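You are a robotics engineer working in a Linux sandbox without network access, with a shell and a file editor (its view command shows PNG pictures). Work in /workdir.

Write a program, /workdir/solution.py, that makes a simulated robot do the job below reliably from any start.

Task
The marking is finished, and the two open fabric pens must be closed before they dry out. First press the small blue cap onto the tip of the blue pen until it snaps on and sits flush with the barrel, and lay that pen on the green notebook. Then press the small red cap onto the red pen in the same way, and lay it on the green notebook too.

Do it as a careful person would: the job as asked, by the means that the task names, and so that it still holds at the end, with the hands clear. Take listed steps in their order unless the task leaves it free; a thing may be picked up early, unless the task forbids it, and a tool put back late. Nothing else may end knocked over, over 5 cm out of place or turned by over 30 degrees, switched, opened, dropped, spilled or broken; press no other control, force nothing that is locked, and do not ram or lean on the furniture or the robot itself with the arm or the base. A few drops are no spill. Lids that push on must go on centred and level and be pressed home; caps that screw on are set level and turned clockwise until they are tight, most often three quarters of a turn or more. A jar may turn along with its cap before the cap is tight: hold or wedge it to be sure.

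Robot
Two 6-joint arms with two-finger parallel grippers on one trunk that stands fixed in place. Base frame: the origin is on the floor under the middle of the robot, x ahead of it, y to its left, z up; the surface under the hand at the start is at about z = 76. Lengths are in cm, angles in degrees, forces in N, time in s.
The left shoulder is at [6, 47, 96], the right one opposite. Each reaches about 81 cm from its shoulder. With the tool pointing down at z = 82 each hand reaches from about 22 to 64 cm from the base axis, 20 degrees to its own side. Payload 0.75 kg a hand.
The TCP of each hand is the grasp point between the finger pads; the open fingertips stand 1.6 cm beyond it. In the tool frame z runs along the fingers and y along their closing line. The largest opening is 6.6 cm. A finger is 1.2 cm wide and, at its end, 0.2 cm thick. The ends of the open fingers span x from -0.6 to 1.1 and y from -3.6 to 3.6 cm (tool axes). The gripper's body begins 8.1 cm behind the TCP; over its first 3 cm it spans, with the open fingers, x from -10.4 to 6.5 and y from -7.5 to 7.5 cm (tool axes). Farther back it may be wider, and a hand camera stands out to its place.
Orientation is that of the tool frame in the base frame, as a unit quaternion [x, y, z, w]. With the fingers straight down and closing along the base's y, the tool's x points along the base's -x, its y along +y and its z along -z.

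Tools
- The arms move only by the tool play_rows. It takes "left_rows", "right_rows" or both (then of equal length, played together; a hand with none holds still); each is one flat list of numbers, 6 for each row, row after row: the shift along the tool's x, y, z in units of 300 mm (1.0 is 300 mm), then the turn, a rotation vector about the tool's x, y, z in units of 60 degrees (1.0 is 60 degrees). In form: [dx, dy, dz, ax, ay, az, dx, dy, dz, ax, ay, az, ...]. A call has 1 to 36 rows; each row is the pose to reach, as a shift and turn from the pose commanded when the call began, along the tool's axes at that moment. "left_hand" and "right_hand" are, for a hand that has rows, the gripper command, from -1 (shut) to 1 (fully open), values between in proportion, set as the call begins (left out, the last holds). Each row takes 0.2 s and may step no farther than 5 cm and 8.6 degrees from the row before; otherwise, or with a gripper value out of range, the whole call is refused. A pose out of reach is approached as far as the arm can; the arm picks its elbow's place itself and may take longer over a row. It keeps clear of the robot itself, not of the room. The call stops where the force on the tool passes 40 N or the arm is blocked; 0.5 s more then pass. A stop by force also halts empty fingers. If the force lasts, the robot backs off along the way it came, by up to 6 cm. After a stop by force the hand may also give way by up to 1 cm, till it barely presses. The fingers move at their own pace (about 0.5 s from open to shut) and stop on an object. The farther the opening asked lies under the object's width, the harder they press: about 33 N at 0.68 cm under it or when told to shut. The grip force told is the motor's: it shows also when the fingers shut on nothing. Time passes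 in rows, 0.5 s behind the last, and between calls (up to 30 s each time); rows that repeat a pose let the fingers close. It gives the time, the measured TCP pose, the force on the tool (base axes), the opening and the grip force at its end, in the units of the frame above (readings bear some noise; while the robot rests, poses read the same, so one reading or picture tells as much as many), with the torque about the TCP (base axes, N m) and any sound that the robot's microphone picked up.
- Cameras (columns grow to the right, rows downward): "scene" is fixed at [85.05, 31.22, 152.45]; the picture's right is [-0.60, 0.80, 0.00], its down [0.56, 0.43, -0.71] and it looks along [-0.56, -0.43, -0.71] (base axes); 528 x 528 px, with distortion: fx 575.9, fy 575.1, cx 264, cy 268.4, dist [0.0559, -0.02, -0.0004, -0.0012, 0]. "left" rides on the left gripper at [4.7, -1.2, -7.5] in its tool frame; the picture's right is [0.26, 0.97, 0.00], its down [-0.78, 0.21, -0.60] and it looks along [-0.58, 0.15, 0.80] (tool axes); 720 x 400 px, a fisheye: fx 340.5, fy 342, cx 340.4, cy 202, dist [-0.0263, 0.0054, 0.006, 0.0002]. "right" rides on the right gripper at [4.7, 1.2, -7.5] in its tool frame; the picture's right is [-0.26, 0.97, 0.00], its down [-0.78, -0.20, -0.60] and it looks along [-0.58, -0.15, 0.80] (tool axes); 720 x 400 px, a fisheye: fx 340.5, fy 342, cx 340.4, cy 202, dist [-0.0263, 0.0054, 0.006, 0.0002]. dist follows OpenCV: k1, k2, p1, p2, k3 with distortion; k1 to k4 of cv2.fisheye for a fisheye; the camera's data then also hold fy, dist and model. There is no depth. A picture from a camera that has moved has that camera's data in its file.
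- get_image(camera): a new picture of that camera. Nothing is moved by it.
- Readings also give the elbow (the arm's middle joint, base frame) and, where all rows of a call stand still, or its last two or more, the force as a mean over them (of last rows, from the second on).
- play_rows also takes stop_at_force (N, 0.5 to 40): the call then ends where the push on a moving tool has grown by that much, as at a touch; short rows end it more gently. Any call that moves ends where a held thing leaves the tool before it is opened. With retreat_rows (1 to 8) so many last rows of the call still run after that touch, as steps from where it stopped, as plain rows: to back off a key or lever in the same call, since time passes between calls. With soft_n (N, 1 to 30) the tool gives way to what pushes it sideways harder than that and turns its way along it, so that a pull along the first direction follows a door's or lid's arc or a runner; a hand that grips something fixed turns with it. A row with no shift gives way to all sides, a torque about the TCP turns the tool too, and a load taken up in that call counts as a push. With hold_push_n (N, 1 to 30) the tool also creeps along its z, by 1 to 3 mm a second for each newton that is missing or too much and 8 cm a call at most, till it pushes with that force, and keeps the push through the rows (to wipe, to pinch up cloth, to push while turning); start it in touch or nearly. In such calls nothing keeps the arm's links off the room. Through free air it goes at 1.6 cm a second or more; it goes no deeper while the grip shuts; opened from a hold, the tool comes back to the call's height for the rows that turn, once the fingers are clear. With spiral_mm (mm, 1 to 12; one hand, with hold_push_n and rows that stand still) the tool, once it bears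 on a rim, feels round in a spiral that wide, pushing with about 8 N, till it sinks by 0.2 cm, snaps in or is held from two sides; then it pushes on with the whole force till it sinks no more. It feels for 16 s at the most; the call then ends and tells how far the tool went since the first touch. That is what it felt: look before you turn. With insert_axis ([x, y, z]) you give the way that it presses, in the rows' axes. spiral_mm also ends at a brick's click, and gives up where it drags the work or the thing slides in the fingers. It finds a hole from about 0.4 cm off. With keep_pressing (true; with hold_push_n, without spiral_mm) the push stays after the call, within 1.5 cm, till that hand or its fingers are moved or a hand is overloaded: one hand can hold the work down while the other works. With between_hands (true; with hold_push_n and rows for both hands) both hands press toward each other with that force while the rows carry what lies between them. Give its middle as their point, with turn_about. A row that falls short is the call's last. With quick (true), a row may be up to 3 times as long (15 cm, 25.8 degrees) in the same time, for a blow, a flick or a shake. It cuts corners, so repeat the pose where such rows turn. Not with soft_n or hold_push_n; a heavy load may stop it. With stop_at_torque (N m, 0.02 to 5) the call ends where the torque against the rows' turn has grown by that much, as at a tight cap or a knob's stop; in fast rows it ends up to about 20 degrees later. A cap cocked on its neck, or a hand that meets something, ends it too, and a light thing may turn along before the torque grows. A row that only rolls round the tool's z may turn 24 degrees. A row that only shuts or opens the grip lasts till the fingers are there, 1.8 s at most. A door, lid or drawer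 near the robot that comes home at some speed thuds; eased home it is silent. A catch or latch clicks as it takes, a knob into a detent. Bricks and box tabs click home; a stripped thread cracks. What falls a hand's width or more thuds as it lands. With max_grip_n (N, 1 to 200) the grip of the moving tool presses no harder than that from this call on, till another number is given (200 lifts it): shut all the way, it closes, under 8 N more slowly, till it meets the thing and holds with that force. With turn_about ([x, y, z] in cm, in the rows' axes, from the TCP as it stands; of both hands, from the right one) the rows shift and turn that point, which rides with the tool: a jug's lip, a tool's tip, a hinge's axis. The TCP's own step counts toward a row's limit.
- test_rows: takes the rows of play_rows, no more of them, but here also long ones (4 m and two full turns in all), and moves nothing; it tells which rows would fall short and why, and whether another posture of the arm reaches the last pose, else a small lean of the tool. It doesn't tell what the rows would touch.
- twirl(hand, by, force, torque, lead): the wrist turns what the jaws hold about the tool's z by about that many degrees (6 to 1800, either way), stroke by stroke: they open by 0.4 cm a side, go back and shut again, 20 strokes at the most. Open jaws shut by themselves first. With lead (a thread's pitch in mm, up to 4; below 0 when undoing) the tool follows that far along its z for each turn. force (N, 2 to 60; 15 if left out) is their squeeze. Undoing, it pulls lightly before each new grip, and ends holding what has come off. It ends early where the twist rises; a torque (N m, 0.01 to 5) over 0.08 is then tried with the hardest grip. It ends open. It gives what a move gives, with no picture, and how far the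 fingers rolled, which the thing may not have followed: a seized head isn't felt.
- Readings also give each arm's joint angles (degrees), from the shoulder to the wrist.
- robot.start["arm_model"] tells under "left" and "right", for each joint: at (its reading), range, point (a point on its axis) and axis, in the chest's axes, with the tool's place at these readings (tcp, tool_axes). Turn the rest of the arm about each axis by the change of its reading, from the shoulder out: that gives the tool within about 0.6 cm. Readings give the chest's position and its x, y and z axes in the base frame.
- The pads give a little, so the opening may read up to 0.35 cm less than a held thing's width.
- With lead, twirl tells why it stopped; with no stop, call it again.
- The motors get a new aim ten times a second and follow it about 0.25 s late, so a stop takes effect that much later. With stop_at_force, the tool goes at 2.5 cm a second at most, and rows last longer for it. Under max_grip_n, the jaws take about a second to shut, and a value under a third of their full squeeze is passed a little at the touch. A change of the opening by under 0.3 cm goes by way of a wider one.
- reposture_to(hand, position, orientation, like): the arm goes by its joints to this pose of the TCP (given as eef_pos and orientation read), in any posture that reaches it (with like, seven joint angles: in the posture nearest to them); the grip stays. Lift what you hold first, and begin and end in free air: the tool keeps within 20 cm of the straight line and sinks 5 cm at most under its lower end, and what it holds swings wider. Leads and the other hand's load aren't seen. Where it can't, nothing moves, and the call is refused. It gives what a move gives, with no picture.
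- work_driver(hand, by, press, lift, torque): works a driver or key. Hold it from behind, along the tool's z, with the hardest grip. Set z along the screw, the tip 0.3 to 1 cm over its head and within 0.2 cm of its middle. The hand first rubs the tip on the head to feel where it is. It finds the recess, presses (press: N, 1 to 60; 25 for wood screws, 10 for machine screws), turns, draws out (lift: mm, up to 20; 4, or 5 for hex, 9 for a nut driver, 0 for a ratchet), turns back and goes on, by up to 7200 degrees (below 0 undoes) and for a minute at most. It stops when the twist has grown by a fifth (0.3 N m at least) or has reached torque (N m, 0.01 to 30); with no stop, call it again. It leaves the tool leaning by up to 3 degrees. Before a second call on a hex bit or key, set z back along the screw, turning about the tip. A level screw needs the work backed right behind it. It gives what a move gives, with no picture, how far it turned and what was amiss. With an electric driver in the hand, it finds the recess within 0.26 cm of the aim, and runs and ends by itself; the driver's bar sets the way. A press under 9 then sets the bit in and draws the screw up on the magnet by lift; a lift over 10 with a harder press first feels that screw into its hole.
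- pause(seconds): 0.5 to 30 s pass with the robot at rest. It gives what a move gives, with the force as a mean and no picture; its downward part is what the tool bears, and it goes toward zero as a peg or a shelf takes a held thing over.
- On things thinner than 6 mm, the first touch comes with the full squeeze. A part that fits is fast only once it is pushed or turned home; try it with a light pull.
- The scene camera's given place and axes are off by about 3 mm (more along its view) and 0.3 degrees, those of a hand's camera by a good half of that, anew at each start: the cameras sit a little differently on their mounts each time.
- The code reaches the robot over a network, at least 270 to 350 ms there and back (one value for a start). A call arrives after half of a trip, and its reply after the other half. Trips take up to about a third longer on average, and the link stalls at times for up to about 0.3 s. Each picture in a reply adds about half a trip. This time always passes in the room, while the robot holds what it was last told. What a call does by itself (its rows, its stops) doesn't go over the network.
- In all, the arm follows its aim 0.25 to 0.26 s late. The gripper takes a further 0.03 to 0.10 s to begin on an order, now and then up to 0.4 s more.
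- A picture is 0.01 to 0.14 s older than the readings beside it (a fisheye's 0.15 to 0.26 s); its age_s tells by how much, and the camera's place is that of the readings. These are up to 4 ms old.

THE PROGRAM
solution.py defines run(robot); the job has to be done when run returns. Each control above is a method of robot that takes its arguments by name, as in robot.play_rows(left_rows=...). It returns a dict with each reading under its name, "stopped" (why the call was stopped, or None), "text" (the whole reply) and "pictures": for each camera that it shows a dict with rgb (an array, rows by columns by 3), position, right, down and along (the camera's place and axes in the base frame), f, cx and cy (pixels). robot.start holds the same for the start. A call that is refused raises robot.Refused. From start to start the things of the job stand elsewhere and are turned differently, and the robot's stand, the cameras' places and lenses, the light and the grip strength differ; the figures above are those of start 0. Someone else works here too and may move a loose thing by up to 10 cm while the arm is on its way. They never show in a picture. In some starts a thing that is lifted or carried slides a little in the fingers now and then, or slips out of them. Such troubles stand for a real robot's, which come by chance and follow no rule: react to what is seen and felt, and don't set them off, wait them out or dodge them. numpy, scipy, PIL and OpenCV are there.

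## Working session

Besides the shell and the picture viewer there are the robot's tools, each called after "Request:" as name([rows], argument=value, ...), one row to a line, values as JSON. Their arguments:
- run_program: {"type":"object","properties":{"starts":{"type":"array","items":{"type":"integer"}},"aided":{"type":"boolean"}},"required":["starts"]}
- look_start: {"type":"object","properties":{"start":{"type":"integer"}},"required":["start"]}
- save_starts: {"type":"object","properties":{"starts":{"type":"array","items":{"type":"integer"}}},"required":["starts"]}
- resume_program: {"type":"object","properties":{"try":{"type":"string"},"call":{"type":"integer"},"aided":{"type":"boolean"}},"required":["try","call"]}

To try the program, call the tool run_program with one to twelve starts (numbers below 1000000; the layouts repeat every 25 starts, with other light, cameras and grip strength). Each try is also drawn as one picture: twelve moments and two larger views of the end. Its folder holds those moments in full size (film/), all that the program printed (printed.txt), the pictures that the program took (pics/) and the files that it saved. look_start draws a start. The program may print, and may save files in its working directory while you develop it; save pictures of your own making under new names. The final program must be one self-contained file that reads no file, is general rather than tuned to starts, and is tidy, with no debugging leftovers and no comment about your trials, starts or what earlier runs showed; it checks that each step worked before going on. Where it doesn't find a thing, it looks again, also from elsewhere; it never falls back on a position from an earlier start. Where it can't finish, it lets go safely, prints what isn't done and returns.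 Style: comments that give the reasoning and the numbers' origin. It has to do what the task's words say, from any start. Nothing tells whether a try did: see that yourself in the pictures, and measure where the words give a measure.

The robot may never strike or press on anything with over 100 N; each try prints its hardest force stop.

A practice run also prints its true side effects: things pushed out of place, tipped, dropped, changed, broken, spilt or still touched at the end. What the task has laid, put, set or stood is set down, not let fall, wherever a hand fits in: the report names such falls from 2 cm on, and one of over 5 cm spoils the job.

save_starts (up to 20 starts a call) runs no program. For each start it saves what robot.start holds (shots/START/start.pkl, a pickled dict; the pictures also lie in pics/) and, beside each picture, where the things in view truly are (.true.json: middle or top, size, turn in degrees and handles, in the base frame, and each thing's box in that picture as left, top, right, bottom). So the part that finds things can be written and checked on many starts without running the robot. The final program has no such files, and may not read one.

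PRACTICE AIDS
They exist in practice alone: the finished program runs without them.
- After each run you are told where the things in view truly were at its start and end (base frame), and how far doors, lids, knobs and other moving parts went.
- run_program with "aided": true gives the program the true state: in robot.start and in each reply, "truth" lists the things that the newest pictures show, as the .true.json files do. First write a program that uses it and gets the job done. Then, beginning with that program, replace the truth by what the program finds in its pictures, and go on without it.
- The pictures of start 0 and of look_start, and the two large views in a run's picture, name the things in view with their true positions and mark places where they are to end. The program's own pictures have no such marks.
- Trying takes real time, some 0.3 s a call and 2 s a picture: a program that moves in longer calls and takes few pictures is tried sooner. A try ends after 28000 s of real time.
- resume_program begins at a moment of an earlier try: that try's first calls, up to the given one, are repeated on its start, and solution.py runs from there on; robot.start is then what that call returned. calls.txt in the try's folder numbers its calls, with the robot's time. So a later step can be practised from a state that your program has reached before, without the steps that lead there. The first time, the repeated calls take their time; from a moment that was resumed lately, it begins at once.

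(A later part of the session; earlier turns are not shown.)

```bash
cd /workdir && ls && wc -l src/*.py && ls runs | tail -8 && cat src/40_job.py
```

```text
dev
pics
runs
shots
solution.py
src
start0
  128 src/10_head.py
  320 src/20_vision.py
  301 src/30_arm.py
  626 src/40_job.py
 1375 total
032_start97
032_start98
033_start1
033_start35
033_start36
033_start37
033_start38
033_start39

# ----------------------------------------------------------------- the job

# Capping is on the pressing arm's side, where it reaches from above and the other hand
# level, high enough to clear the standing caps. The hands meet there about 110 degrees
# apart, so their cameras look along planes at right angles. Handing over is midway.
CAPPING = np.array([34.0, 18.0, 89.5])
HANDOVER = np.array([37.0, 0.0, 96.0])

LIFT = 8 * UP    # clears the standing caps, even with 2 lost to the joints' friction
SPACING = 3.6    # between the grips of two hands on one pen
SITE_SIZE = 65   # how far from the rest a thing of the job is looked for
TRIES = 10

# From in line with it, a lying cap looks like a standing one. So caps are viewed from
# these offsets in turn, which all keep it in the gap between the open fingers.
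ASIDES = (1.0, 3.5, -2.0)


def in_hand_leeway(held, pose, slide, tilt):
    """The leeway of a held rod: it may slide along its axis and pivot between the pads.

    The other ways it is fixed, and only the camera's mount errs (0.15, under a degree).
    """
    axis, closing = pose.R @ held.axis, pose.R[:, 1]
    normal, lever = np.cross(closing, axis), (held.middle - PADS) @ held.axis
    shifts = [np.append(way, np.zeros(3)) for way in (slide * axis, 0.15 * normal, 0.15 * closing)]
    tilts = [np.radians(np.append(lever * way, way)) for way in (tilt * normal, 0.7 * closing)]
    return np.column_stack(shifts + tilts)


def held_match(view, colour, held, pose, slides):
    """A held rod as the hand's camera shows it, and whether it has clearly slid."""
    def attempt(slid_by, slide, tilt, probes):
        guess = held._replace(middle=held.at(slid_by))
        spread = in_hand_leeway(guess, pose, slide, tilt)
        match = locate(evidence, guess.in_base(pose), spread, probes)
        return match._replace(cost=match.cost + abs(slid_by))

    evidence = Evidence(view, colour, [held.in_base(pose)], 1.0)
    still = attempt(0, 0.25, 2.5, 0)
    slid = min((attempt(by, 1.0, 12, 80) for by in slides), key=lambda match: match.cost)
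    # Shadows and glints alone make the freer fit better by up to 1 on a cap, 3 on a pen.
    clearly = slid.cost < still.cost - (2 if held.kind == "cap" else 4)
    return (slid if clearly else still), clearly


def paired_match(views, colour, holds, offset, doubt):
    """Fit pen and cap together to the pictures of the two hands that hold them.

    The offset between the arms' readings (a shift at the nib and a tilt, known to some cm
    of doubt) moves the pen in the cap's picture, and the cap the other way in the pen's.
    Returns the better offset, the cap, and the matches of the far cap and the far pen.
    """
    guesses = [held.in_base(pose) for held, pose in holds]
    spread = block_diag(leeway(guesses[0], doubt, 4 + doubt, UP, max(0.6, doubt / 2)),
                        *(in_hand_leeway(*hold, 0.3, 5) for hold in holds))

    def placed(x):
        between, *slides = np.split(spread @ x, 3)
        pen, cap = (guess.changed(slide) for guess, slide in zip(guesses, slides))
        shift, tilt = np.split(offset + between, 2)
        lever = (cap.middle - pen.at(NIB)) @ pen.axis
        return ((pen, cap.changed(-np.append(shift + lever * tilt, tilt))),
                (cap, pen.changed(np.append(shift - NIB * tilt, tilt))))

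    def misfits(x, blur):
        return np.concatenate([e.misfits(rods, blur) for e, rods in zip(evidence, placed(x))])

    evidence = [Evidence(view, colour, rods, 0.3 + 2 * doubt)
                for view, rods in zip(views, placed(np.zeros(15)))]
    best, _ = fit(misfits, 15, int(150 * doubt))
    matches = [e.judge(far, hidden_by=own) for e, (own, far) in zip(evidence, placed(best))]
    return offset + (spread @ best)[:6], placed(best)[1][0], *matches


class Job:
    def __init__(self, robot):
        self.robot = robot
        readings = dict(robot.start)
        self.arms = left, right = [Arm(robot, readings, side) for side in ("left", "right")]
        left.other, right.other = right, left
        self.colour = None
        self.places = {}      # (colour, kind): where that thing was last seen at rest
        self.vacated = []     # where things were picked up: free spots to put one back
        self.mirages = []     # where the scene camera showed a thing that was not there
        self.asides = cycle(ASIDES)
        self.book = None
        scene = View(robot.start["pictures"]["scene"])
        # Nothing else here is blue, so the blue things tell where the work lies.
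        self.site = HANDOVER
        for key in product(("blue", "red"), ("pen", "cap")):
            for rod in resting_rods(scene, *key, self.site, SITE_SIZE)[:1]:
                self.places[key] = rod
                if key[0] == "blue":
                    self.site = rod.middle

    def view(self, camera):
        return View(self.robot.get_image(camera=camera)["pictures"][camera])

    def holder(self, kind):
        return next((arm for arm in self.arms if arm.held and arm.held.kind == kind), None)

    def nearest_arm(self, point):
        return min(self.arms, key=lambda arm: norm(point - arm.shoulder))

    def make_way(self, arm, point):
        """Keep a hand 25 from where the other will work: each stands out up to 10.4."""
        here, home = arm.pose.p, (HOME + [-6, 8, -8]) * arm.mirror
        wrist = arm.pose.backed(arm.hand).p
        if min(norm(flat(part - point)) for part in (here, wrist)) < 25:
            stops = [p for p in np.linspace(here, home, 12) if norm(flat(p - point)) > 26
                     and arm.strain(arm.hanging(p)) < 10]
            arm.travel(arm.hanging((stops + [home])[0]))

    # Finding things

    def overlook(self, arm, spot):
        """A hand camera's picture of the table round a spot and beyond it."""
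        R = arm.hanging(spot).R
        # The fingers hide least at 14 degrees from the tool's axis, 4.7 ahead of the camera.
        offers = []
        for lean in range(0, 45, 5):
            behind = 22 * np.tan(np.radians(lean + 14)) - 4.7
            place = flat(spot) + (TABLE + 16) * UP + behind * R[:, 0]
            offers.append((lean, Pose(place, R @ turn(-lean * Y))))
        pose = easiest(arm, offers)
        if pose:
            self.make_way(arm.other, pose.p)
            arm.travel(pose, None if arm.held else OPEN)
        return self.view(arm.side)

    def searching_views(self):
        """Ever more pictures of the table, each with whether it is from afar."""
        yield self.view("scene"), True
        for arm in sorted(self.arms, key=lambda arm: -arm.pose.p[2]):
            arm.travel(arm.home)
        yield self.view("scene"), True
        first = self.nearest_arm(self.site)
        for arm in sorted((first, first.other), key=lambda arm: bool(arm.held)):
            self.put_back(arm)   # shut fingers hide most of the picture
            for heading, reach in product((50, 75, 20, -10), (34, 47, 62)):
                way = turn(-heading * UP) @ X * arm.mirror
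                yield self.overlook(arm, arm.shoulder + reach * way), False

    def whereabouts(self, kind):
        """Roughly where a thing rests."""
        key = self.colour, kind
        views = self.searching_views()
        while key not in self.places:
            view, from_afar = next(views, (None, None))
            if view is None:
                raise LookupError(f"the {self.colour} {kind} is nowhere in sight")
            held = [arm.held.in_base(arm.pose) for arm in self.arms if arm.held]
            for rod in resting_rods(view, *key, self.site, SITE_SIZE):
                ray = unit(rod.middle - view.eye)[None]
                in_hand = any(clearance(view.eye, ray, other)[0] < 1.5 for other in held)
                disproved = any(norm(rod.middle - p) < 2 for p in self.mirages)
                if not in_hand and not (from_afar and disproved) and \
                        any(grip_pose(arm, rod) for arm in self.arms):
                    self.places.setdefault(key, rod)
        return self.places[key]

    def find_book(self):
        """Gather green until it spans the notebook; glare may hide it from the scene camera."""
        points = green_points(self.view("scene"))
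        if len(points):
            self.book = Book.around(points)
            if self.book.whole:
                return
        views = self.searching_views()
        while not self.book:
            view, _ = next(views, (None, None))
            if view is None:
                raise LookupError("the green notebook is nowhere in sight")
            if len(green_points(view)):
                self.book = Book.around(green_points(view))
        arm, points = self.nearest_arm(self.book.middle), points[:0]
        for ahead in (-7, 6, -11, 12, 0):
            spot = self.book.middle + ahead * arm.outward(self.book.middle)
            points = np.vstack([points, green_points(self.overlook(arm, spot))])
            if len(points):
                self.book = Book.around(points)
                if self.book.whole:
                    return
        self.book = None
        raise Setback("the notebook could not be made out")

    def inspect(self, arm, rod):
        """A resting thing as seen from close by, and that picture; follows it if it was moved."""
        key = self.colour, rod.kind
        for _ in range(4):
            pose = viewing_pose(arm, rod, next(self.asides) if rod.kind == "cap" else 0)
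            if not pose:
                break
            self.make_way(arm.other, pose.p)
            arm.travel(pose, OPEN)
            view = self.view(arm.side)
            seen = resting_rods(view, *key, rod.middle, 14)
            if not seen:
                self.mirages.append(self.places.pop(key, rod).middle)
                break
            if rod.kind != "pen" and not seen[0].stands and seen[0].axis @ rod.axis < 0:
                seen[0] = seen[0].reversed()   # from above, both its ends look alike
            moved = norm(seen[0].spine() - rod.spine(), axis=1).max()
            turned = seen[0].axis @ rod.axis < 0.8
            rod = self.places[key] = seen[0]
            if moved < 5 and not turned:
                return rod, view
        raise Setback(f"the {self.colour} {rod.kind} is not where it was seen")

    def regard(self, arm, slides=(0,)):
        """A held thing as its hand's camera shows it, and that picture.

        One camera tells depth poorly, so the hold is noted anew only where it clearly slid.
        """
        arm.check_grip()
        view = self.view(arm.side)
        match, slid = held_match(view, self.colour, arm.held, arm.pose, slides)
        if slid:
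            arm.held = match.rod.in_tool(arm.pose)
        return match.rod, view

    def sight(self, arm, rod, sideways, depth):
        """A thing before a hand, some cm from a guess; whether all of it shows; and the eye."""
        evidence = Evidence(self.view(arm.side), self.colour, [rod], 0.5 + 2.5 * sideways)
        spread = leeway(rod, sideways, 4 + sideways, arm.pose.R[:, 2], depth, 6 * depth)
        match = locate(evidence, rod, spread, probes=int(140 * sideways))
        if match.agrees < 0.6 or match.filled < 0.15:
            raise Setback(f"the {self.colour} {rod.kind} is not before the {arm.side} hand")
        # Either may be low alone: the one by reflections, the other by fingers and shade.
        return match.rod, 3 * match.agrees + match.filled > 3.45, evidence.eye

    def close_in(self, arm, pen, grasp):
        """Bring a hand to 3 before its grasp on the pen in the other; return the pen as seen."""
        def look(distance, aside, opening, *doubts):
            goal = grasp(pen)
            arm.travel(goal.shifted(goal.R @ [(distance - 3) / 2, aside, -distance]), opening)
            arm.other.check_grip()
            return self.sight(arm, pen, *doubts)

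        for _ in range(5):
            # The readings of two level hands differ by up to 5, so the hand comes near
            # only once it has the whole pen before its fingers.
            guess, (pen, clear, _) = pen, look(7, 0, OPEN, 2.5, 1.0)
            if not clear or norm(pen.middle - guess.middle) > 2.5:
                continue
            # Shade or lettering eats the barrel's edges, so that it looks up to 2 farther
            # than it is. Two looks from side to side tell its depth to 0.2.
            pens, clears, eyes = zip(*(look(7, aside, OPEN, 0.6, 0.8) for aside in (-2, 2)))
            if all(clears):
                pen = triangulated(pens, eyes)
                guess, (pen, clear, _) = pen, look(3, 0, AJAR, 0.5, 0.04)
                if clear and norm(pen.middle - guess.middle) < 1:
                    return pen
        raise Setback(f"the {arm.side} hand gets no clear sight of the pen")

    # Taking and putting

    def pick(self, arm, rod, place=0.0):
        def hover(height, tolerance):
            goal = grip_pose(arm, rod, place)
            if not goal:
                raise Setback(f"the {arm.side} hand cannot reach the {rod.kind}")
            arm.settle(goal.shifted(height * UP), UP, tolerance, 4.0 if rod.stands else AJAR)

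        self.put_back(arm)
        rod, _ = self.inspect(arm, rod)
        hover(2.5, 0.6)
        # A hand's error in angle shifts things sideways in its picture, but hardly in depth.
        rod, clear, _ = self.sight(arm, rod, 0.6, 0.3)
        if not clear:
            raise Setback(f"the {self.colour} {rod.kind} does not lie as it did")
        if rod.stands:
            hover(0.0, 0.2)
        else:
            hover(2.0, 0.2)
            arm.lower()
            if abs(arm.pose.R[2, 1]) > 0.1:   # leaning across, it stands on one finger
                arm.release(1.8)
                arm.lower()
        arm.grip(rod)
        self.vacated.append(self.places.pop((self.colour, rod.kind)))
        arm.shift(LIFT)
        if rod.kind != "cap":   # one that was moved at the last moment may be held anywhere
            meant = Hold.of(arm.held).place
            self.regard(arm, [by for by in range(-9, 12, 3) if abs(meant - by) < NIB])

    def hand_over(self, giver, hold):
        """Pass a pen between level hands, as nearly into a hold as the giver leaves room."""
        taker, kind = giver.other, giver.held.kind
        taken = Hold.of(giver.held).place
        places = [min(hold.place, taken - SPACING), max(hold.place, taken + SPACING)]
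        on_barrel = [place for place in places if 0.7 - NIB < place < SHOULDER - 0.7]
        place = min(on_barrel or places[:1], key=lambda place: abs(place - hold.place))
        axis = turn(hold.lean * Y) @ -X
        wanted = Rod(kind, PADS - [0, 0, 0.3] - place * axis, axis)
        outward = np.array([arm.outward(HANDOVER)[:2] for arm in (giver, taker)])
< truncated lines 321-348 >
...ld.axis[0]
            if rod.stands:
                closing = arm.sideways(rod.middle)
            pose = pose_for(arm.held, rod, turn(roll * rod.axis) @ closing)
            poses.append((price + 3 * abs(roll), pose))
        return easiest(arm, poses)

    def bring_over(self, arm, goal):
        """Carry a thing to just above its resting pose, still clear of any pen that lies there."""
        self.make_way(arm.other, goal.p)
        arm.travel(goal.shifted(LIFT))
        arm.settle(goal.shifted(2.5 * UP), tolerance=0.5)

    def set_down(self, arm, floor=LOWEST):
        arm.lower(floor)
        self.places[self.colour, arm.held.kind] = arm.held.in_base(arm.pose)
        arm.release(1.7)   # the pen comes to rest between the fingers and cannot roll off
        arm.lift_off(AJAR)

    def put_back(self, arm):
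        """Set what a hand holds down where such a thing was, by the other hand if need be."""
        if not arm.held:
            return
        kind, offers = arm.held.kind, []
        ways, height = [turn(yaw * UP) @ X for yaw in range(0, 360, 15)], TABLE + 0.6
        if kind == "cap" and arm.held.stands:
            ways, height = [-np.sign(arm.held.axis[2]) * UP], TABLE + CAP_HALF
        for spot in self.vacated:
            free = all(norm(rod.spine() - spot.middle, axis=1).min() > 4
                       for rod in self.places.values())
            if free and (spot.kind == "cap") == (kind == "cap"):
                middle = flat(spot.middle) + height * UP
                offers += [(20 * norm(way - spot.axis), Rod(kind, middle, way)) for way in ways]
        goal = self.resting_pose(arm, offers)
        other_is_nearer = self.nearest_arm(self.vacated[0].middle) is arm.other
        if goal:
            self.bring_over(arm, goal)
            self.set_down(arm)
        elif kind != "cap" and other_is_nearer and not arm.other.held:
            self.hand_over(arm, Hold(-2, 35))
            self.put_back(arm.other)
        else:
            raise Setback(f"the {arm.side} hand finds no place for the {kind}")

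    def fetch_pen(self, arm, kind):
        """Get a pen to sit well in a hand: if need be from the other hand, or there and back."""
        hold, _, most = HOLDS[kind]
        meanwhile = Hold(hold.place - np.copysign(SPACING, hold.place), 0)
        if not self.holder(kind):
            rod = self.whereabouts(kind)
            own = grip_pose(arm, rod, hold.place)
            others = grip_pose(arm.other, rod, meanwhile.place)
            if own and sits_well(rod.in_tool(own)) or not others:
                self.pick(arm, rod, hold.place)
            else:
                self.pick(arm.other, rod, meanwhile.place)
        for _ in range(5):
            giver = self.holder(kind)
            self.regard(giver)
            if giver is arm and sits_well(arm.held):
                return
            if giver is arm:
                self.hand_over(giver, meanwhile)
            elif kind == "pen" and Hold.of(giver.held).place + SPACING > most.place:
                self.hand_over(giver, Hold(1.3 - NIB, 0))   # by the tail: the giver has to go lower
            else:
                self.hand_over(giver, hold)
        raise Setback("the pen keeps sliding in the fingers")

    # Capping

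    def line_up(self, holder, presser):
        """Bring the cap's mouth just over the nib.

        Each camera tells well what is off sideways in its picture, and the two together
        tell all. `pen` is the pen where the pressing hand has to meet it.
        Returns the pen's axis and the gap that is left.
        """
        pen, held = holder.held.in_base(holder.pose), presser.held
        offset, outward = np.zeros(6), presser.outward(pen.middle)
        # A look is (gap, offset outward, doubt). Each camera sees the other hand's part only
        # through a strip 3 wide, so the cap stays clear and tries the outward offsets in turn.
        # A level hand sees only 2.7 below the cap, so it starts from beside the pen.
        wary, close = (3.0 if held.stands else 1.5, -0.3, 1.4), (1.2, 0.0, 0.4)
        look, untried = wary, [-2.5, 2.5, 5]
        if not held.stands:
            look, untried = (-2.0, -8.0, 2.4), [0] + untried
        for _ in range(12):
            gap, beyond, doubt = look
            wanted = Rod("cap", pen.at(NIB + gap + CAP_HALF) + beyond * outward, pen.axis)
            presser.settle(pose_for(held, wanted, presser.sideways(pen.middle)), UP, 0.3 * doubt)
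            holder.check_grip()
            views = [self.view(arm.side) for arm in (holder, presser)]
            holds = [(arm.held, arm.pose) for arm in (holder, presser)]
            fitted, cap, far_cap, far_pen = paired_match(views, self.colour, holds, offset, doubt)
            pen_shows = far_pen.agrees > 0.7 and far_pen.filled > 0.35
            if pen_shows and far_cap.agrees > 0.8 and far_cap.filled > 0.2:
                offset, pen, held, look = fitted, far_pen.rod, cap.in_tool(presser.pose), close
                way = cap.at(-CAP_HALF) - pen.at(NIB)
                # The cone guides the cap from 0.35 off, and the soft arms yield a few degrees.
                askew = np.degrees(norm(cap.axis - pen.axis))
                if norm(across(way, pen.axis)) < 0.17 and askew < 4.5:
                    return pen.axis, way @ pen.axis
            elif untried:
                seen = (fitted if pen_shows else offset)[:3]
                untried.sort(key=lambda by: abs(by - seen @ outward))
                shift = across(seen, outward) + untried.pop(0) * outward - offset[:3]
                change = np.append(shift, np.zeros(3))
                offset, pen, look = offset + change, pen.changed(change), wary
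            else:
                break
        raise Setback("the cap would not line up with the pen")

    def press(self, holder, presser, axis, gap):
        """Push the cap down the pen's axis until it snaps; tell whether the nib went in.

        The two arms act as a spring of 2.5 N for each cm by which the command leads.
        Friction takes up to 1 of that lead and the snap about 2; from 8 on the pen slides.
        A cap that sits a few degrees askew binds, so it is rocked while it is pushed.
        """
        apart = (presser.pose.p - holder.pose.p) @ axis
        tilts = [turn(3 * turn(way * axis) @ holder.pose.R[:, 1]) for way in range(0, 390, 30)]
        heard, pushed, advance = "", 0.0, 0.0
        while "snap" not in heard and pushed - advance < 6.5 and advance < gap + NIB - SHOULDER + 2:
            poses = [presser.aim.shifted(-0.5 * axis)]
            if pushed - advance > 1.5:
                # A nib that has missed the mouth reads as up to 0.5 deep. At 0.7 to 1 the rim
                # has only caught on the cone, from where a little rocking should free it.
                if advance - gap < (0.6 if pushed - advance < 3 else 1.2):
                    return False
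                neck = presser.held.in_base(poses[0]).at(0.7 - CAP_HALF)
                poses += [poses[0].turned(tilt, neck) for tilt in tilts] + poses
            heard = presser.play(poses)
            holder.check_grip()
            pushed += 0.5
            advance = apart - (presser.pose.p - holder.pose.p) @ axis
        heard += presser.shift(-0.5 * axis)   # seats it against the barrel
        heard += presser.shift((pushed + 0.5 - advance) * axis)   # unloads the arms
        if "snap" not in heard:
            raise Setback("the cap did not snap on")
        return True

    def wears_cap(self, arm):
        """Whether the held pen's outline fits better with a cap than without."""
        arm.check_grip()
        pens = [arm.held._replace(kind=kind).in_base(arm.pose) for kind in ("capped pen", "pen")]
        evidence = Evidence(self.view(arm.side), self.colour, pens[:1], 1.0)
        spread = in_hand_leeway(arm.held, arm.pose, 0.3, 5)
        capped, bare = (locate(evidence, pen, spread) for pen in pens)
        return capped.cost < bare.cost + 5   # a finger hides some of a cap; a bare tip wins by 10

    def close_pen(self):
        if self.holder("capped pen") or (self.colour, "capped pen") in self.places:
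            return
        if not self.book:
            self.find_book()
        presser = self.holder("cap") or self.nearest_arm(self.book.middle)
        if not self.holder("cap") and not grip_pose(presser, self.whereabouts("cap")):
            presser = presser.other
        holder = presser.other
        self.fetch_pen(holder, "pen")
        if not (presser.held and sits_well(presser.held)):
            self.put_back(presser)
            self.pick(presser, self.whereabouts("cap"))
        if not sits_well(presser.held):
            raise Setback("the cap has to be gripped anew")

        # A level hand needs more room from its shoulder, so it meets the other midway.
        pen = Rod("pen", CAPPING * (presser.mirror if presser.held.stands else [1, 0, 1]), UP)
        cap = Rod("cap", pen.at(NIB + 5 + CAP_HALF), UP)
        self.make_way(holder, pen.middle)
        for arm, rod in ((presser, cap), (holder, pen)):
            arm.check_grip()
            arm.travel(pose_for(arm.held, rod, arm.sideways(pen.middle)))
            self.regard(arm)   # the cap first, while the pen is not yet behind it
        try:
            if not sits_well(holder.held):
                raise Setback("the pen has slid in the fingers")
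            if not self.press(holder, presser, *self.line_up(holder, presser)):
                if not presser.held.stands:   # it was found lying, when its ends look alike
                    presser.held = presser.held.reversed()
                raise Setback("the nib has not gone into the cap")
            holder.held = holder.held._replace(kind="capped pen")
            presser.release()
        finally:
            presser.rise(cap.middle[2] + 1)
            presser.travel(presser.home)
        if not self.wears_cap(holder):
            holder.held = holder.held._replace(kind="pen")
            raise Setback("the cap has not stayed on the pen")

    # Laying

    def laying_pose(self, arm):
        """Where to lay the pen: well inside the notebook's edges, and clear of the other pen."""
        laid = [rod.spine() for (_, kind), rod in self.places.items() if kind == "capped pen"]
        offers = []
        for yaw, x, y in product(range(0, 360, 15), range(-4, 5, 2), range(-5, 6)):
            axis = self.book.R @ turn(yaw * UP) @ X
            middle = flat(self.book.middle + self.book.R @ [x, y, 0]) + (BOOK_TOP + 0.6) * UP
            rod = Rod("capped pen", middle - CAPPED_MIDDLE * axis, axis)
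            margin = self.book.margins(rod.spine()).min()
            room = min([norm(rod.spine()[:, None] - other, axis=2).min() for other in laid] + [4])
            if margin > 0 and room > 2.5:
                price = 15 * max(0, 3.5 - margin) + 15 * (4 - room) + 4 * abs(abs(y) - 2)
                offers.append((price, rod))
        pose = self.resting_pose(arm, offers)
        if not pose:
            raise Setback("no free place on the notebook is within reach")
        return pose

    def lay(self, arm):
        goal = self.laying_pose(arm)
        self.make_way(arm.other, goal.p)
        arm.travel(goal.shifted(LIFT))
        close_up, scene = self.regard(arm)[1], self.view("scene")
        # Green outside the notebook's edges, beyond each camera's error, means it has moved.
        if self.book.overhang(close_up) > 3.0 or self.book.overhang(scene) > 2.2:
            self.make_way(arm, goal.p)
            self.find_book()
        if not sits_well(arm.held):
            raise Setback("the pen has slid in the fingers")
        self.bring_over(arm, self.laying_pose(arm))
        if self.book.overhang(self.view("scene")) > self.book.overhang(scene) + 2.2:
            raise Setback("the notebook has been moved")
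        # A push of 2 N on the notebook squeezes out any cloth that lies under its edge. So the
        # fingertips stop short of it by the 0.4 that their height may be misread.
        self.set_down(arm, BOOK_TOP + 0.4)

    def lies_on_book(self, arm):
        """Look whether the pen, with its cap on, rests on the green."""
        rod = self.whereabouts("capped pen")
        if not viewing_pose(arm, rod):
            return False
        rod, view = self.inspect(arm, rod)
        return Evidence(view, self.colour, [rod], 1).on_cover(rod) \
            and self.book.margins(rod.spine()).min() > -1.5

    def deliver(self):
        if not self.book:
            self.find_book()
        arm = self.nearest_arm(self.book.middle)
        if self.holder("capped pen") or not self.lies_on_book(arm):
            self.fetch_pen(arm, "capped pen")
            self.lay(arm)
            if not self.lies_on_book(arm):
                self.book = None
                raise Setback(f"the {self.colour} pen does not lie on the notebook")

    # Seeing it through

    def persist(self, colour, step):
        """Do a step, going on after each setback from how things then stand."""
        self.colour, troubles = colour, []
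        for left in reversed(range(TRIES)):
            try:
                for arm in self.arms:
                    arm.check_grip()
                if len(set(troubles)) < len(troubles):   # the same one twice: take fresh grips
                    troubles = []
                    self.empty_hands()
                return step()
            except Setback as setback:
                if not left:
                    raise
                troubles.append(str(setback))
                print(f"Trying again: {setback}.")

    def empty_hands(self):
        """Set down whatever is held; a cap first, as a pen may have to change hands for it."""
        for kind in ("cap", "pen", "capped pen"):
            with suppress(Setback):
                if self.holder(kind):
                    self.put_back(self.holder(kind))

    def withdraw(self):
        """Let go of everything and take the hands clear; nothing is ever let fall."""
        for _ in range(3):
            self.empty_hands()
        for arm in self.arms:
            with suppress(Setback):
                arm.travel(arm.home)
            if arm.held:
                print(f"The {arm.side} hand has found no safe place for the {arm.held.kind}.")


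def run(robot):
    job = Job(robot)
    steps = [("blue", job.close_pen, "cap the blue pen"),
             ("blue", job.deliver, "lay the blue pen on the notebook"),
             ("red", job.close_pen, "cap the red pen"),
             ("red", job.deliver, "lay the red pen on the notebook"),
             ("blue", job.deliver, "see that the blue pen still lies there")]
    try:
        while steps:
            job.persist(*steps[0][:2])
            steps.pop(0)
        print("Both pens are capped and lie on the notebook.")
    except (Setback, LookupError) as trouble:
        print(f"Giving up: {trouble}. Not done: {'; '.join(step[2] for step in steps)}.")
    job.withdraw()
```

```bash
cd /workdir && cat src/10_head.py src/30_arm.py
```

```text
"""Cap the blue and then the red fabric pen and lay each on the green notebook.

One hand takes the pen and holds it tip up; the other sets the cap on from above
and presses until the snap is heard, then takes the barrel and lays the pen down.

The hands truly lie millimetres and degrees from where they are read, but that
offset hardly changes over a short way. So every fine move aims at what the
hand's own camera has just measured, and the readings only steer the last bit.
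Lengths are in cm and angles in degrees.
"""
from collections import namedtuple
from contextlib import suppress
from itertools import combinations, cycle, product

import cv2
import numpy as np
from numpy.linalg import norm
from scipy import ndimage
from scipy.linalg import block_diag
from scipy.spatial.transform import Rotation

TABLE = 76.0              # height of the work surface, from the robot's description
BOOK_TOP = TABLE + 1.35   # the notebook is 21 x 15.5 x 1.35
BOOK_SIZE = np.array([21.0, 15.5])
X, Y, UP = np.eye(3)
# The fingers' tapered tips in the tool's frame, as the pictures show them. A barrel is to
# sit in line with their middle and a little over its radius behind them.
TIP_X, TIP_Z = (-0.1, 0.8), 1.6
PADS = np.array([np.mean(TIP_X), 0.0, TIP_Z - 0.7])

# Pens and caps are bodies of revolution, given as convex parts, each a list of
# (place along the axis, radius) as measured in close-ups. The axis runs from
# tail to tip, and in a cap from its mouth to its closed end.
NIB, SHOULDER, CAP_HALF, CAP_RADIUS = 6.75, 4.1, 1.7, 0.65
CAPPED_MIDDLE = (SHOULDER + 2 * CAP_HALF - NIB) / 2
BARREL = [(-NIB, 0.4), (-6.55, 0.55), (SHOULDER, 0.55)]
SHAPES = {
    "pen": [BARREL, [(3.0, 0.4), (5.5, 0.4), (6.25, 0.12)], [(5.5, 0.1), (NIB, 0.08)]],
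    "cap": [[(-CAP_HALF, CAP_RADIUS), (CAP_HALF, CAP_RADIUS)]],
    "capped pen": [BARREL, [(SHOULDER, CAP_RADIUS), (SHOULDER + 2 * CAP_HALF, CAP_RADIUS)]],
}
MOUTH = [(-CAP_HALF, CAP_RADIUS)]


class Setback(Exception):
    """A step did not work; the job goes on from what the hands now hold."""


class Stop(Setback):
    """The robot itself has ended a move, as at a knock."""


class Shortfall(Setback):
    """An arm could not take a pose on its way."""


# ---------------------------------------------------------------- geometry

def unit(v):
    return np.asarray(v, float) / norm(v)


def flat(v):
    """The horizontal part of a vector."""
    return np.array([v[0], v[1], 0.0])


def across(v, axis):
    """The part of v at right angles to a unit axis."""
    return v - axis * (v @ axis)


def turn(vector):
    return Rotation.from_rotvec(vector, degrees=True).as_matrix()


def turn_vector(matrix):
    return Rotation.from_matrix(matrix).as_rotvec(degrees=True)


def axes(first, second):
    """Right-handed axes (as columns): the first as given, the second as near as can be."""
    first = unit(first)
    second = unit(across(np.asarray(second, float), first))
    return np.column_stack([first, second, np.cross(first, second)])


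class Pose(namedtuple("Pose", "p R")):
    """A tool's place and axes."""

    def shifted(self, by):
        return Pose(self.p + by, self.R)

    def turned(self, by, about):
        return Pose(about + by @ (self.p - about), by @ self.R)

    def backed(self, by):
        return self.shifted(-by * self.R[:, 2])


class Rod(namedtuple("Rod", "kind middle axis")):
    """A pen, a cap or a capped pen, in the base frame or in a tool's frame."""

    def at(self, place):
        return self.middle + place * self.axis

    def in_tool(self, pose):
        return Rod(self.kind, pose.R.T @ (self.middle - pose.p), pose.R.T @ self.axis)

    def in_base(self, pose):
        return Rod(self.kind, pose.p + pose.R @ self.middle, pose.R @ self.axis)

    def changed(self, change):
        return Rod(self.kind, self.middle + change[:3], unit(self.axis + change[3:]))

    def reversed(self):
        return Rod(self.kind, self.at(2 * CAPPED_MIDDLE * (self.kind == "capped pen")), -self.axis)

    def spine(self):
        """Points along the axis from end to end."""
        parts = SHAPES[self.kind]
        return np.linspace(self.at(parts[0][0][0]), self.at(parts[-1][-1][0]), 15)

    @property
    def stands(self):
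        return abs(self.axis[2]) > 0.65



# ------------------------------------------------------------------ moving

OPEN, AJAR = 6.6, 3.0   # openings: to see between the fingers, and to go round a rod
HOME = np.array([30.0, 30.0, 98.0])   # on each arm's own side, clear of the work
LOWEST = TABLE - 1.0   # fingertips that read this height are surely on the table
STRAIGHT = np.column_stack([-UP, Y, X])   # the tool's axes on a level forearm, wrist at zero


class Arm:
    """One arm: where it is, where it was sent, and what it holds."""

    def __init__(self, robot, readings, side):
        self.robot, self.readings, self.side = robot, readings, side
        model = robot.start["arm_model"][side]
        joints = np.array([model["point"][i] for i in (1, 3, 5)] + [model["tcp"]], float)
        self.shoulder = joints[0] + robot.start["chest position"]
        self.upper, self.fore, self.hand = norm(np.diff(joints, axis=0), axis=1)
        self.mirror = np.array([1, np.sign(self.shoulder[1]), 1])   # y toward its own side
        self.home = self.hanging(HOME * self.mirror)
        self.aim = self.pose      # the pose last commanded
        self.lead = -0.7 * UP     # how far a command must lie beyond its goal
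        self.held = None          # the rod in the fingers, in the tool's frame
        self.other = None

    @property
    def pose(self):
        turned = Rotation.from_quat(self.readings[self.side + "_orientation"])
        return Pose(np.array(self.readings[self.side + "_eef_pos"], float), turned.as_matrix())

    @property
    def opening(self):
        return self.readings[self.side + "_grip_width"]

    @property
    def tip_height(self):
        """The height of the lowest corner of the fingertips, which are 0.2 thick."""
        (p, R), half = self.pose, self.opening / 2 + 0.2
        return p[2] + min(R[2] @ corner for corner in product(TIP_X, (-half, half), [TIP_Z]))

    def outward(self, point):
        return unit(flat(point - self.shoulder))

    def sideways(self, point):
        return np.cross(UP, self.outward(point))

    def hanging(self, point):
        """The pose at a point with the fingers down and the wrist's roll at zero."""
        return Pose(point, axes(-self.outward(point), self.sideways(point)))

    def forearm(self, pose):
        """The forearm's axes, with the elbow up, and the distance from shoulder to wrist."""
        way = pose.backed(self.hand).p - self.shoulder
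        stretch = norm(way)
        cos = (stretch ** 2 + self.fore ** 2 - self.upper ** 2) / (2 * stretch * self.fore)
        slope = np.arccos(min(cos, 1.0)) - np.arcsin(way[2] / stretch)
        return Rotation.from_euler("ZY", [np.arctan2(way[1], way[0]), slope]).as_matrix(), stretch

    def wrist(self, pose, twist=0.0):
        """The wrist's twist, bend and roll, in that of its two postures which is nearer a twist."""
        relative = self.forearm(pose)[0].T @ pose.R @ STRAIGHT.T
        angles = Rotation.from_matrix(relative).as_euler("XYX", degrees=True)
        flipped = angles * [1, -1, 1] - np.sign(angles) * [180, 0, 180]
        return min(angles, flipped, key=lambda posture: abs(posture[0] - twist))

    def strain(self, pose):
        """A price for a pose, on a par with degrees of lean; infinite if out of reach."""
        stretch = self.forearm(pose)[1]
        twist, bend, roll = self.wrist(pose)
        # The joints' ranges less a margin. A straight wrist cannot turn sideways, and near
        # the full stretch of 60.6 the joints' friction reads as a force that stops the call.
        if not (20 < stretch < 57.8 and abs(twist) < 75 and abs(roll) < 168
                and -98 < bend < 120 and abs(bend) > 10):
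            return np.inf
        return 4 * max(0, stretch - 54) ** 2 + max(0, 25 - abs(bend)) + max(0, abs(roll) - 155)

    def path(self, goal):
        """Rows along a straight line, with the wrist's joints turning evenly.

        Turning the tool itself evenly could flip the wrist where it passes straight.
        """
        start, twist = self.aim, -self.mirror[1] * self.readings[self.side + "_joint angles"][4]
        first, last = self.wrist(start, twist), self.wrist(goal)
        count = 1 + int(max(norm(goal.p - start.p) / 3.5, np.abs(last - first).max() / 7))
        while True:
            poses = [start]
            for share in np.arange(1, count) / count:
                angles = first + share * (last - first)
                bent = Rotation.from_euler("XYX", angles, degrees=True).as_matrix() @ STRAIGHT
                pose = Pose(start.p + share * (goal.p - start.p), poses[-1].R)
                for _ in range(20):   # the forearm's slope depends in turn on the tool's axes
                    change = turn_vector(self.forearm(pose)[0] @ bent @ pose.R.T)
                    pose = Pose(pose.p, turn(0.7 * change) @ pose.R)
                poses.append(pose)
            poses.append(goal)
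            largest = max(norm(turn_vector(a.R.T @ b.R)) for a, b in zip(poses, poses[1:]))
            if largest < 8:   # a row may turn by 8.6
                return poses[1:]
            if count > 100:
                raise Setback(f"the {self.side} arm has no smooth way there")
            count = 1 + int(count * largest / 7.5)

    def send(self, poses, opening):
        """Play poses as the rows of one call and see that it went well; return what was heard."""
        (p, R), goal = self.aim, poses[-1]
        rows = [(R.T @ (to.p - p) / 30, turn_vector(R.T @ to.R) / 60) for to in poses]
        order = {self.side + "_rows": np.ravel(rows).tolist()}
        if opening is not None:
            order[self.side + "_hand"] = 2 * opening / OPEN - 1
        try:
            reply = self.robot.play_rows(**order)
        except self.robot.Refused as refusal:
            raise Shortfall(f"the {self.side} arm refuses a move") from refusal
        self.readings.update(reply)
        # After a stop or a shortfall, rows count from where the arm got to.
        short = "out of reach" in reply["text"]
        self.aim = self.pose if reply["stopped"] or short else goal
        if reply["stopped"]:
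            self.other.aim = self.other.pose
        self.check_grip()
        if reply["stopped"]:
            raise Stop(f"the {self.side} arm was stopped on its way")
        if short and norm(goal.backed(10).p - self.pose.backed(10).p) > 2:
            raise Shortfall(f"the {self.side} arm cannot get there")
        return str(reply.get("heard", ""))

    def play(self, poses, opening=None):
        # With 20 rows, a call turns by less than half a turn.
        return "".join(self.send(poses[i:i + 20], opening) for i in range(0, len(poses), 20))

    def check_grip(self):
        # A barrel or cap reads about 1, empty fingers read 0.
        if self.held and self.opening < 0.4:
            self.held = None
            raise Setback(f"the {self.side} hand has lost what it held")

    def shift(self, by, opening=None, row_length=2.0):
        count = 1 + int(norm(by) / row_length)
        return self.play([self.aim.shifted(by * (i + 1) / count) for i in range(count)], opening)

    def rise(self, height):
        with suppress(Shortfall):
            self.shift(max(0, height - self.aim.p[2]) * UP)

    def travel(self, goal, opening=None):
        """Go to a pose in free air, first rising over the standing caps if need be."""
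        if self.pose.p[2] < TABLE + 7:
            self.rise(TABLE + 9)
        for _ in range(2):
            with suppress(Shortfall):   # it may balk where the wrist passes straight
                return self.play(self.path(goal) + [goal], opening)
        return self.play(self.path(goal) + [goal], opening)

    def settle(self, goal, back=UP, tolerance=0.2, opening=None):
        """Bring the readings to a pose, coming from the given direction.

        Friction leaves the tool off its command, but by much the same whenever it comes
        the same way. So each try makes the same detour and leads by the misses so far.
        """
        detour = 3 * back + 0.6 * self.sideways(goal.p) - 0.6 * self.outward(goal.p)
        for gain in (1.0, 0.7, 0.5, 0.5, 0.5):   # later misses are mostly chance
            aim = goal.shifted(self.lead)
            way_in = [aim.shifted(detour)] + [aim.shifted(by * back) for by in (3, 2, 1, 0.4, 0)]
            self.play(self.path(way_in[0]) + way_in, opening)
            miss = goal.p - self.pose.p
            self.lead = np.clip(self.lead + gain * miss, -2, 2)
            if norm(miss - 0.5 * back * (miss @ back)) < tolerance:
                break

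    def lower(self, floor=LOWEST):
        """Sink until the hand or its load rests on something, or the fingertips are at a floor.

        The force readings are mostly friction, so the touch shows as a height that no
        longer follows. At 7 N for each cm of command, two steps press with about 4 N.
        """
        self.shift(-0.8 * UP)   # takes up the joints' slack
        heights = [self.tip_height]
        with suppress(Stop):   # the touch of the hard fingertips can set off the force stop
            while heights[-1] > floor + 0.5:
                self.shift(-0.3 * UP, row_length=0.12)
                heights.append(self.tip_height)
                if len(heights) > 2 and heights[-3] - heights[-1] < 0.22:
                    self.shift(0.7 * UP)   # eases the push; friction keeps the hand where it is
                    return
            self.shift(min(0, floor - heights[-1]) * UP, row_length=0.12)

    def lift_off(self, opening):
        """Rise by about 5, turning the shoulder alone.

        In a straight rise the wrist, having less friction, starts first and swings the fingertips.
        """
        start, axis = self.aim, -self.sideways(self.aim.p)
        self.play([start.turned(turn(by * axis), self.shoulder) for by in (2, 4, 6)], opening)

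    def grip(self, rod):
        """Shut the fingers on a rod that was seen between them."""
        self.play([self.aim] * 4, 0.0)
        if not 0.6 < self.opening < 1.6:
            self.release()
            raise Setback(f"the {self.side} hand missed the {rod.kind}")
        _, middle, axis = rod.in_tool(self.pose)
        self.held = Rod(rod.kind, across(middle, Y), unit(across(axis, Y)))   # the pads centre it

    def release(self, opening=AJAR):
        self.held = None
        with suppress(Stop):   # which would halt the fingers too
            return self.play([self.aim] * 3, opening)
        return self.play([self.aim] * 3, opening)


class Hold(namedtuple("Hold", "place lean")):
    """Where along a pen the pads are, and by how much its tip leans away from the hand."""

    @classmethod
    def of(cls, held):
        return cls((PADS - held.middle) @ held.axis, np.degrees(np.arcsin(held.axis[2])))


# The hold to aim for, and the least and the most that will do. For capping, the fingers
# must stay below the cap's rim; a pen that leans toward its hand makes the two grippers
# meet, and one that leans away or stands high hides the cap behind a finger. For laying,
# a lean of 20 gains 7 in reach, and the gripper's body has to clear the table.
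HOLDS = {
    "pen": (Hold(1.9, 0), Hold(0.8, -11), Hold(3.0, 11)),
    "capped pen": (Hold(-1.7, 20), Hold(-6.0, -32), Hold(4.0, 47)),
}


def sits_well(held):
    """Whether a thing is held so that the job can go on with it."""
    if held.kind == "cap":
        # It has to go mouth down with the hand above it or about level. In between, the
        # wrist would be straight; pointing up, the hand would meet the other.
        pitch = np.degrees(np.arctan2(held.axis[2], -held.axis[0]))
        return -100 < pitch < -45 or -14 < pitch < 28
    _, least, most = HOLDS[held.kind]
    return all(low < value < high for low, value, high in zip(least, Hold.of(held), most))


def pose_for(held, rod, closing):
    """The tool's pose that brings a held rod onto another, the fingers closing that way."""
    R = axes(rod.axis, closing) @ axes(held.axis, Y).T
    return Pose(rod.middle - R @ held.middle, R)


def easiest(arm, offers):
    """The best of some (price, pose) offers, or None if the arm reaches none."""
    best, least = None, np.inf
    for price, pose in sorted(offers, key=lambda offer: offer[0]):
        if price >= least:
            break
        price += arm.strain(pose)
        if price < least:
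            best, least = pose, price
    return best


def attitudes(arm, rod):
    """Ways to hold the tool over a resting rod, each with its price.

    Leaning gains reach. Along a lying rod it does no harm while the gripper's body
    (8.1 back; 6.5 and 10.4 out) clears the table; across it, one finger ends higher.
    The tip is to point away from the camera, so that a level hand holds it upward.
    """
    if rod.stands:
        # In line with the pads, which are 1 wide, a cap that is 0.5 off gets squeezed out.
        R = arm.hanging(rod.middle).R
        return [(2 * abs(lean - 20), R @ turn(-lean * Y)) for lean in range(0, 45, 5)]
    R = axes(-flat(rod.axis), np.cross(UP, rod.axis))
    return [(abs(lean) + 3 * abs(roll) + 2 * abs(skew),
             R @ turn(skew * UP) @ turn(roll * X) @ turn(-lean * Y))
            for lean, roll, skew in product(range(-30, 50, 5), range(-21, 22, 7), (-14, 0, 14))]


def grip_pose(arm, rod, place=0.0):
    """The pose to grip a resting rod, a pen as near as can be to a place along it; or None."""
    places = [place, -5, -3.5, -1.7, 1.7, 3]
    if rod.kind == "cap":   # so that its mouth, and the pen beyond it, will be in view
        places = [0.6 if rod.stands else -0.3]
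    offers = []
    for (price, R), at in product(attitudes(arm, rod), places):
        pose = Pose(rod.at(at) - R @ PADS, R)
        to_be_redone = rod.kind == "cap" and not sits_well(rod.in_tool(pose))
        offers.append((price + 20 * abs(at - place) + 50 * to_be_redone, pose))
    return easiest(arm, offers)


def viewing_pose(arm, rod, aside=0.0):
    """A pose 9 above the table that shows all of a resting rod, or None.

    The rod lies aside of the tool's axis by so much, away from the camera's own offset.
    """
    # The picture ends at x = 4.4 in the tool's frame; leave room for a rough guess.
    edge = -1.0 if rod.kind == "cap" else 1.5

    def above(R):
        pose = Pose(rod.spine()[0] - R @ ([edge, aside, 0] * arm.mirror), R)
        return pose.backed((pose.p[2] - TABLE - 9) / R[2, 2])

    return easiest(arm, [(price, above(R)) for price, R in attitudes(arm, rod)])
```

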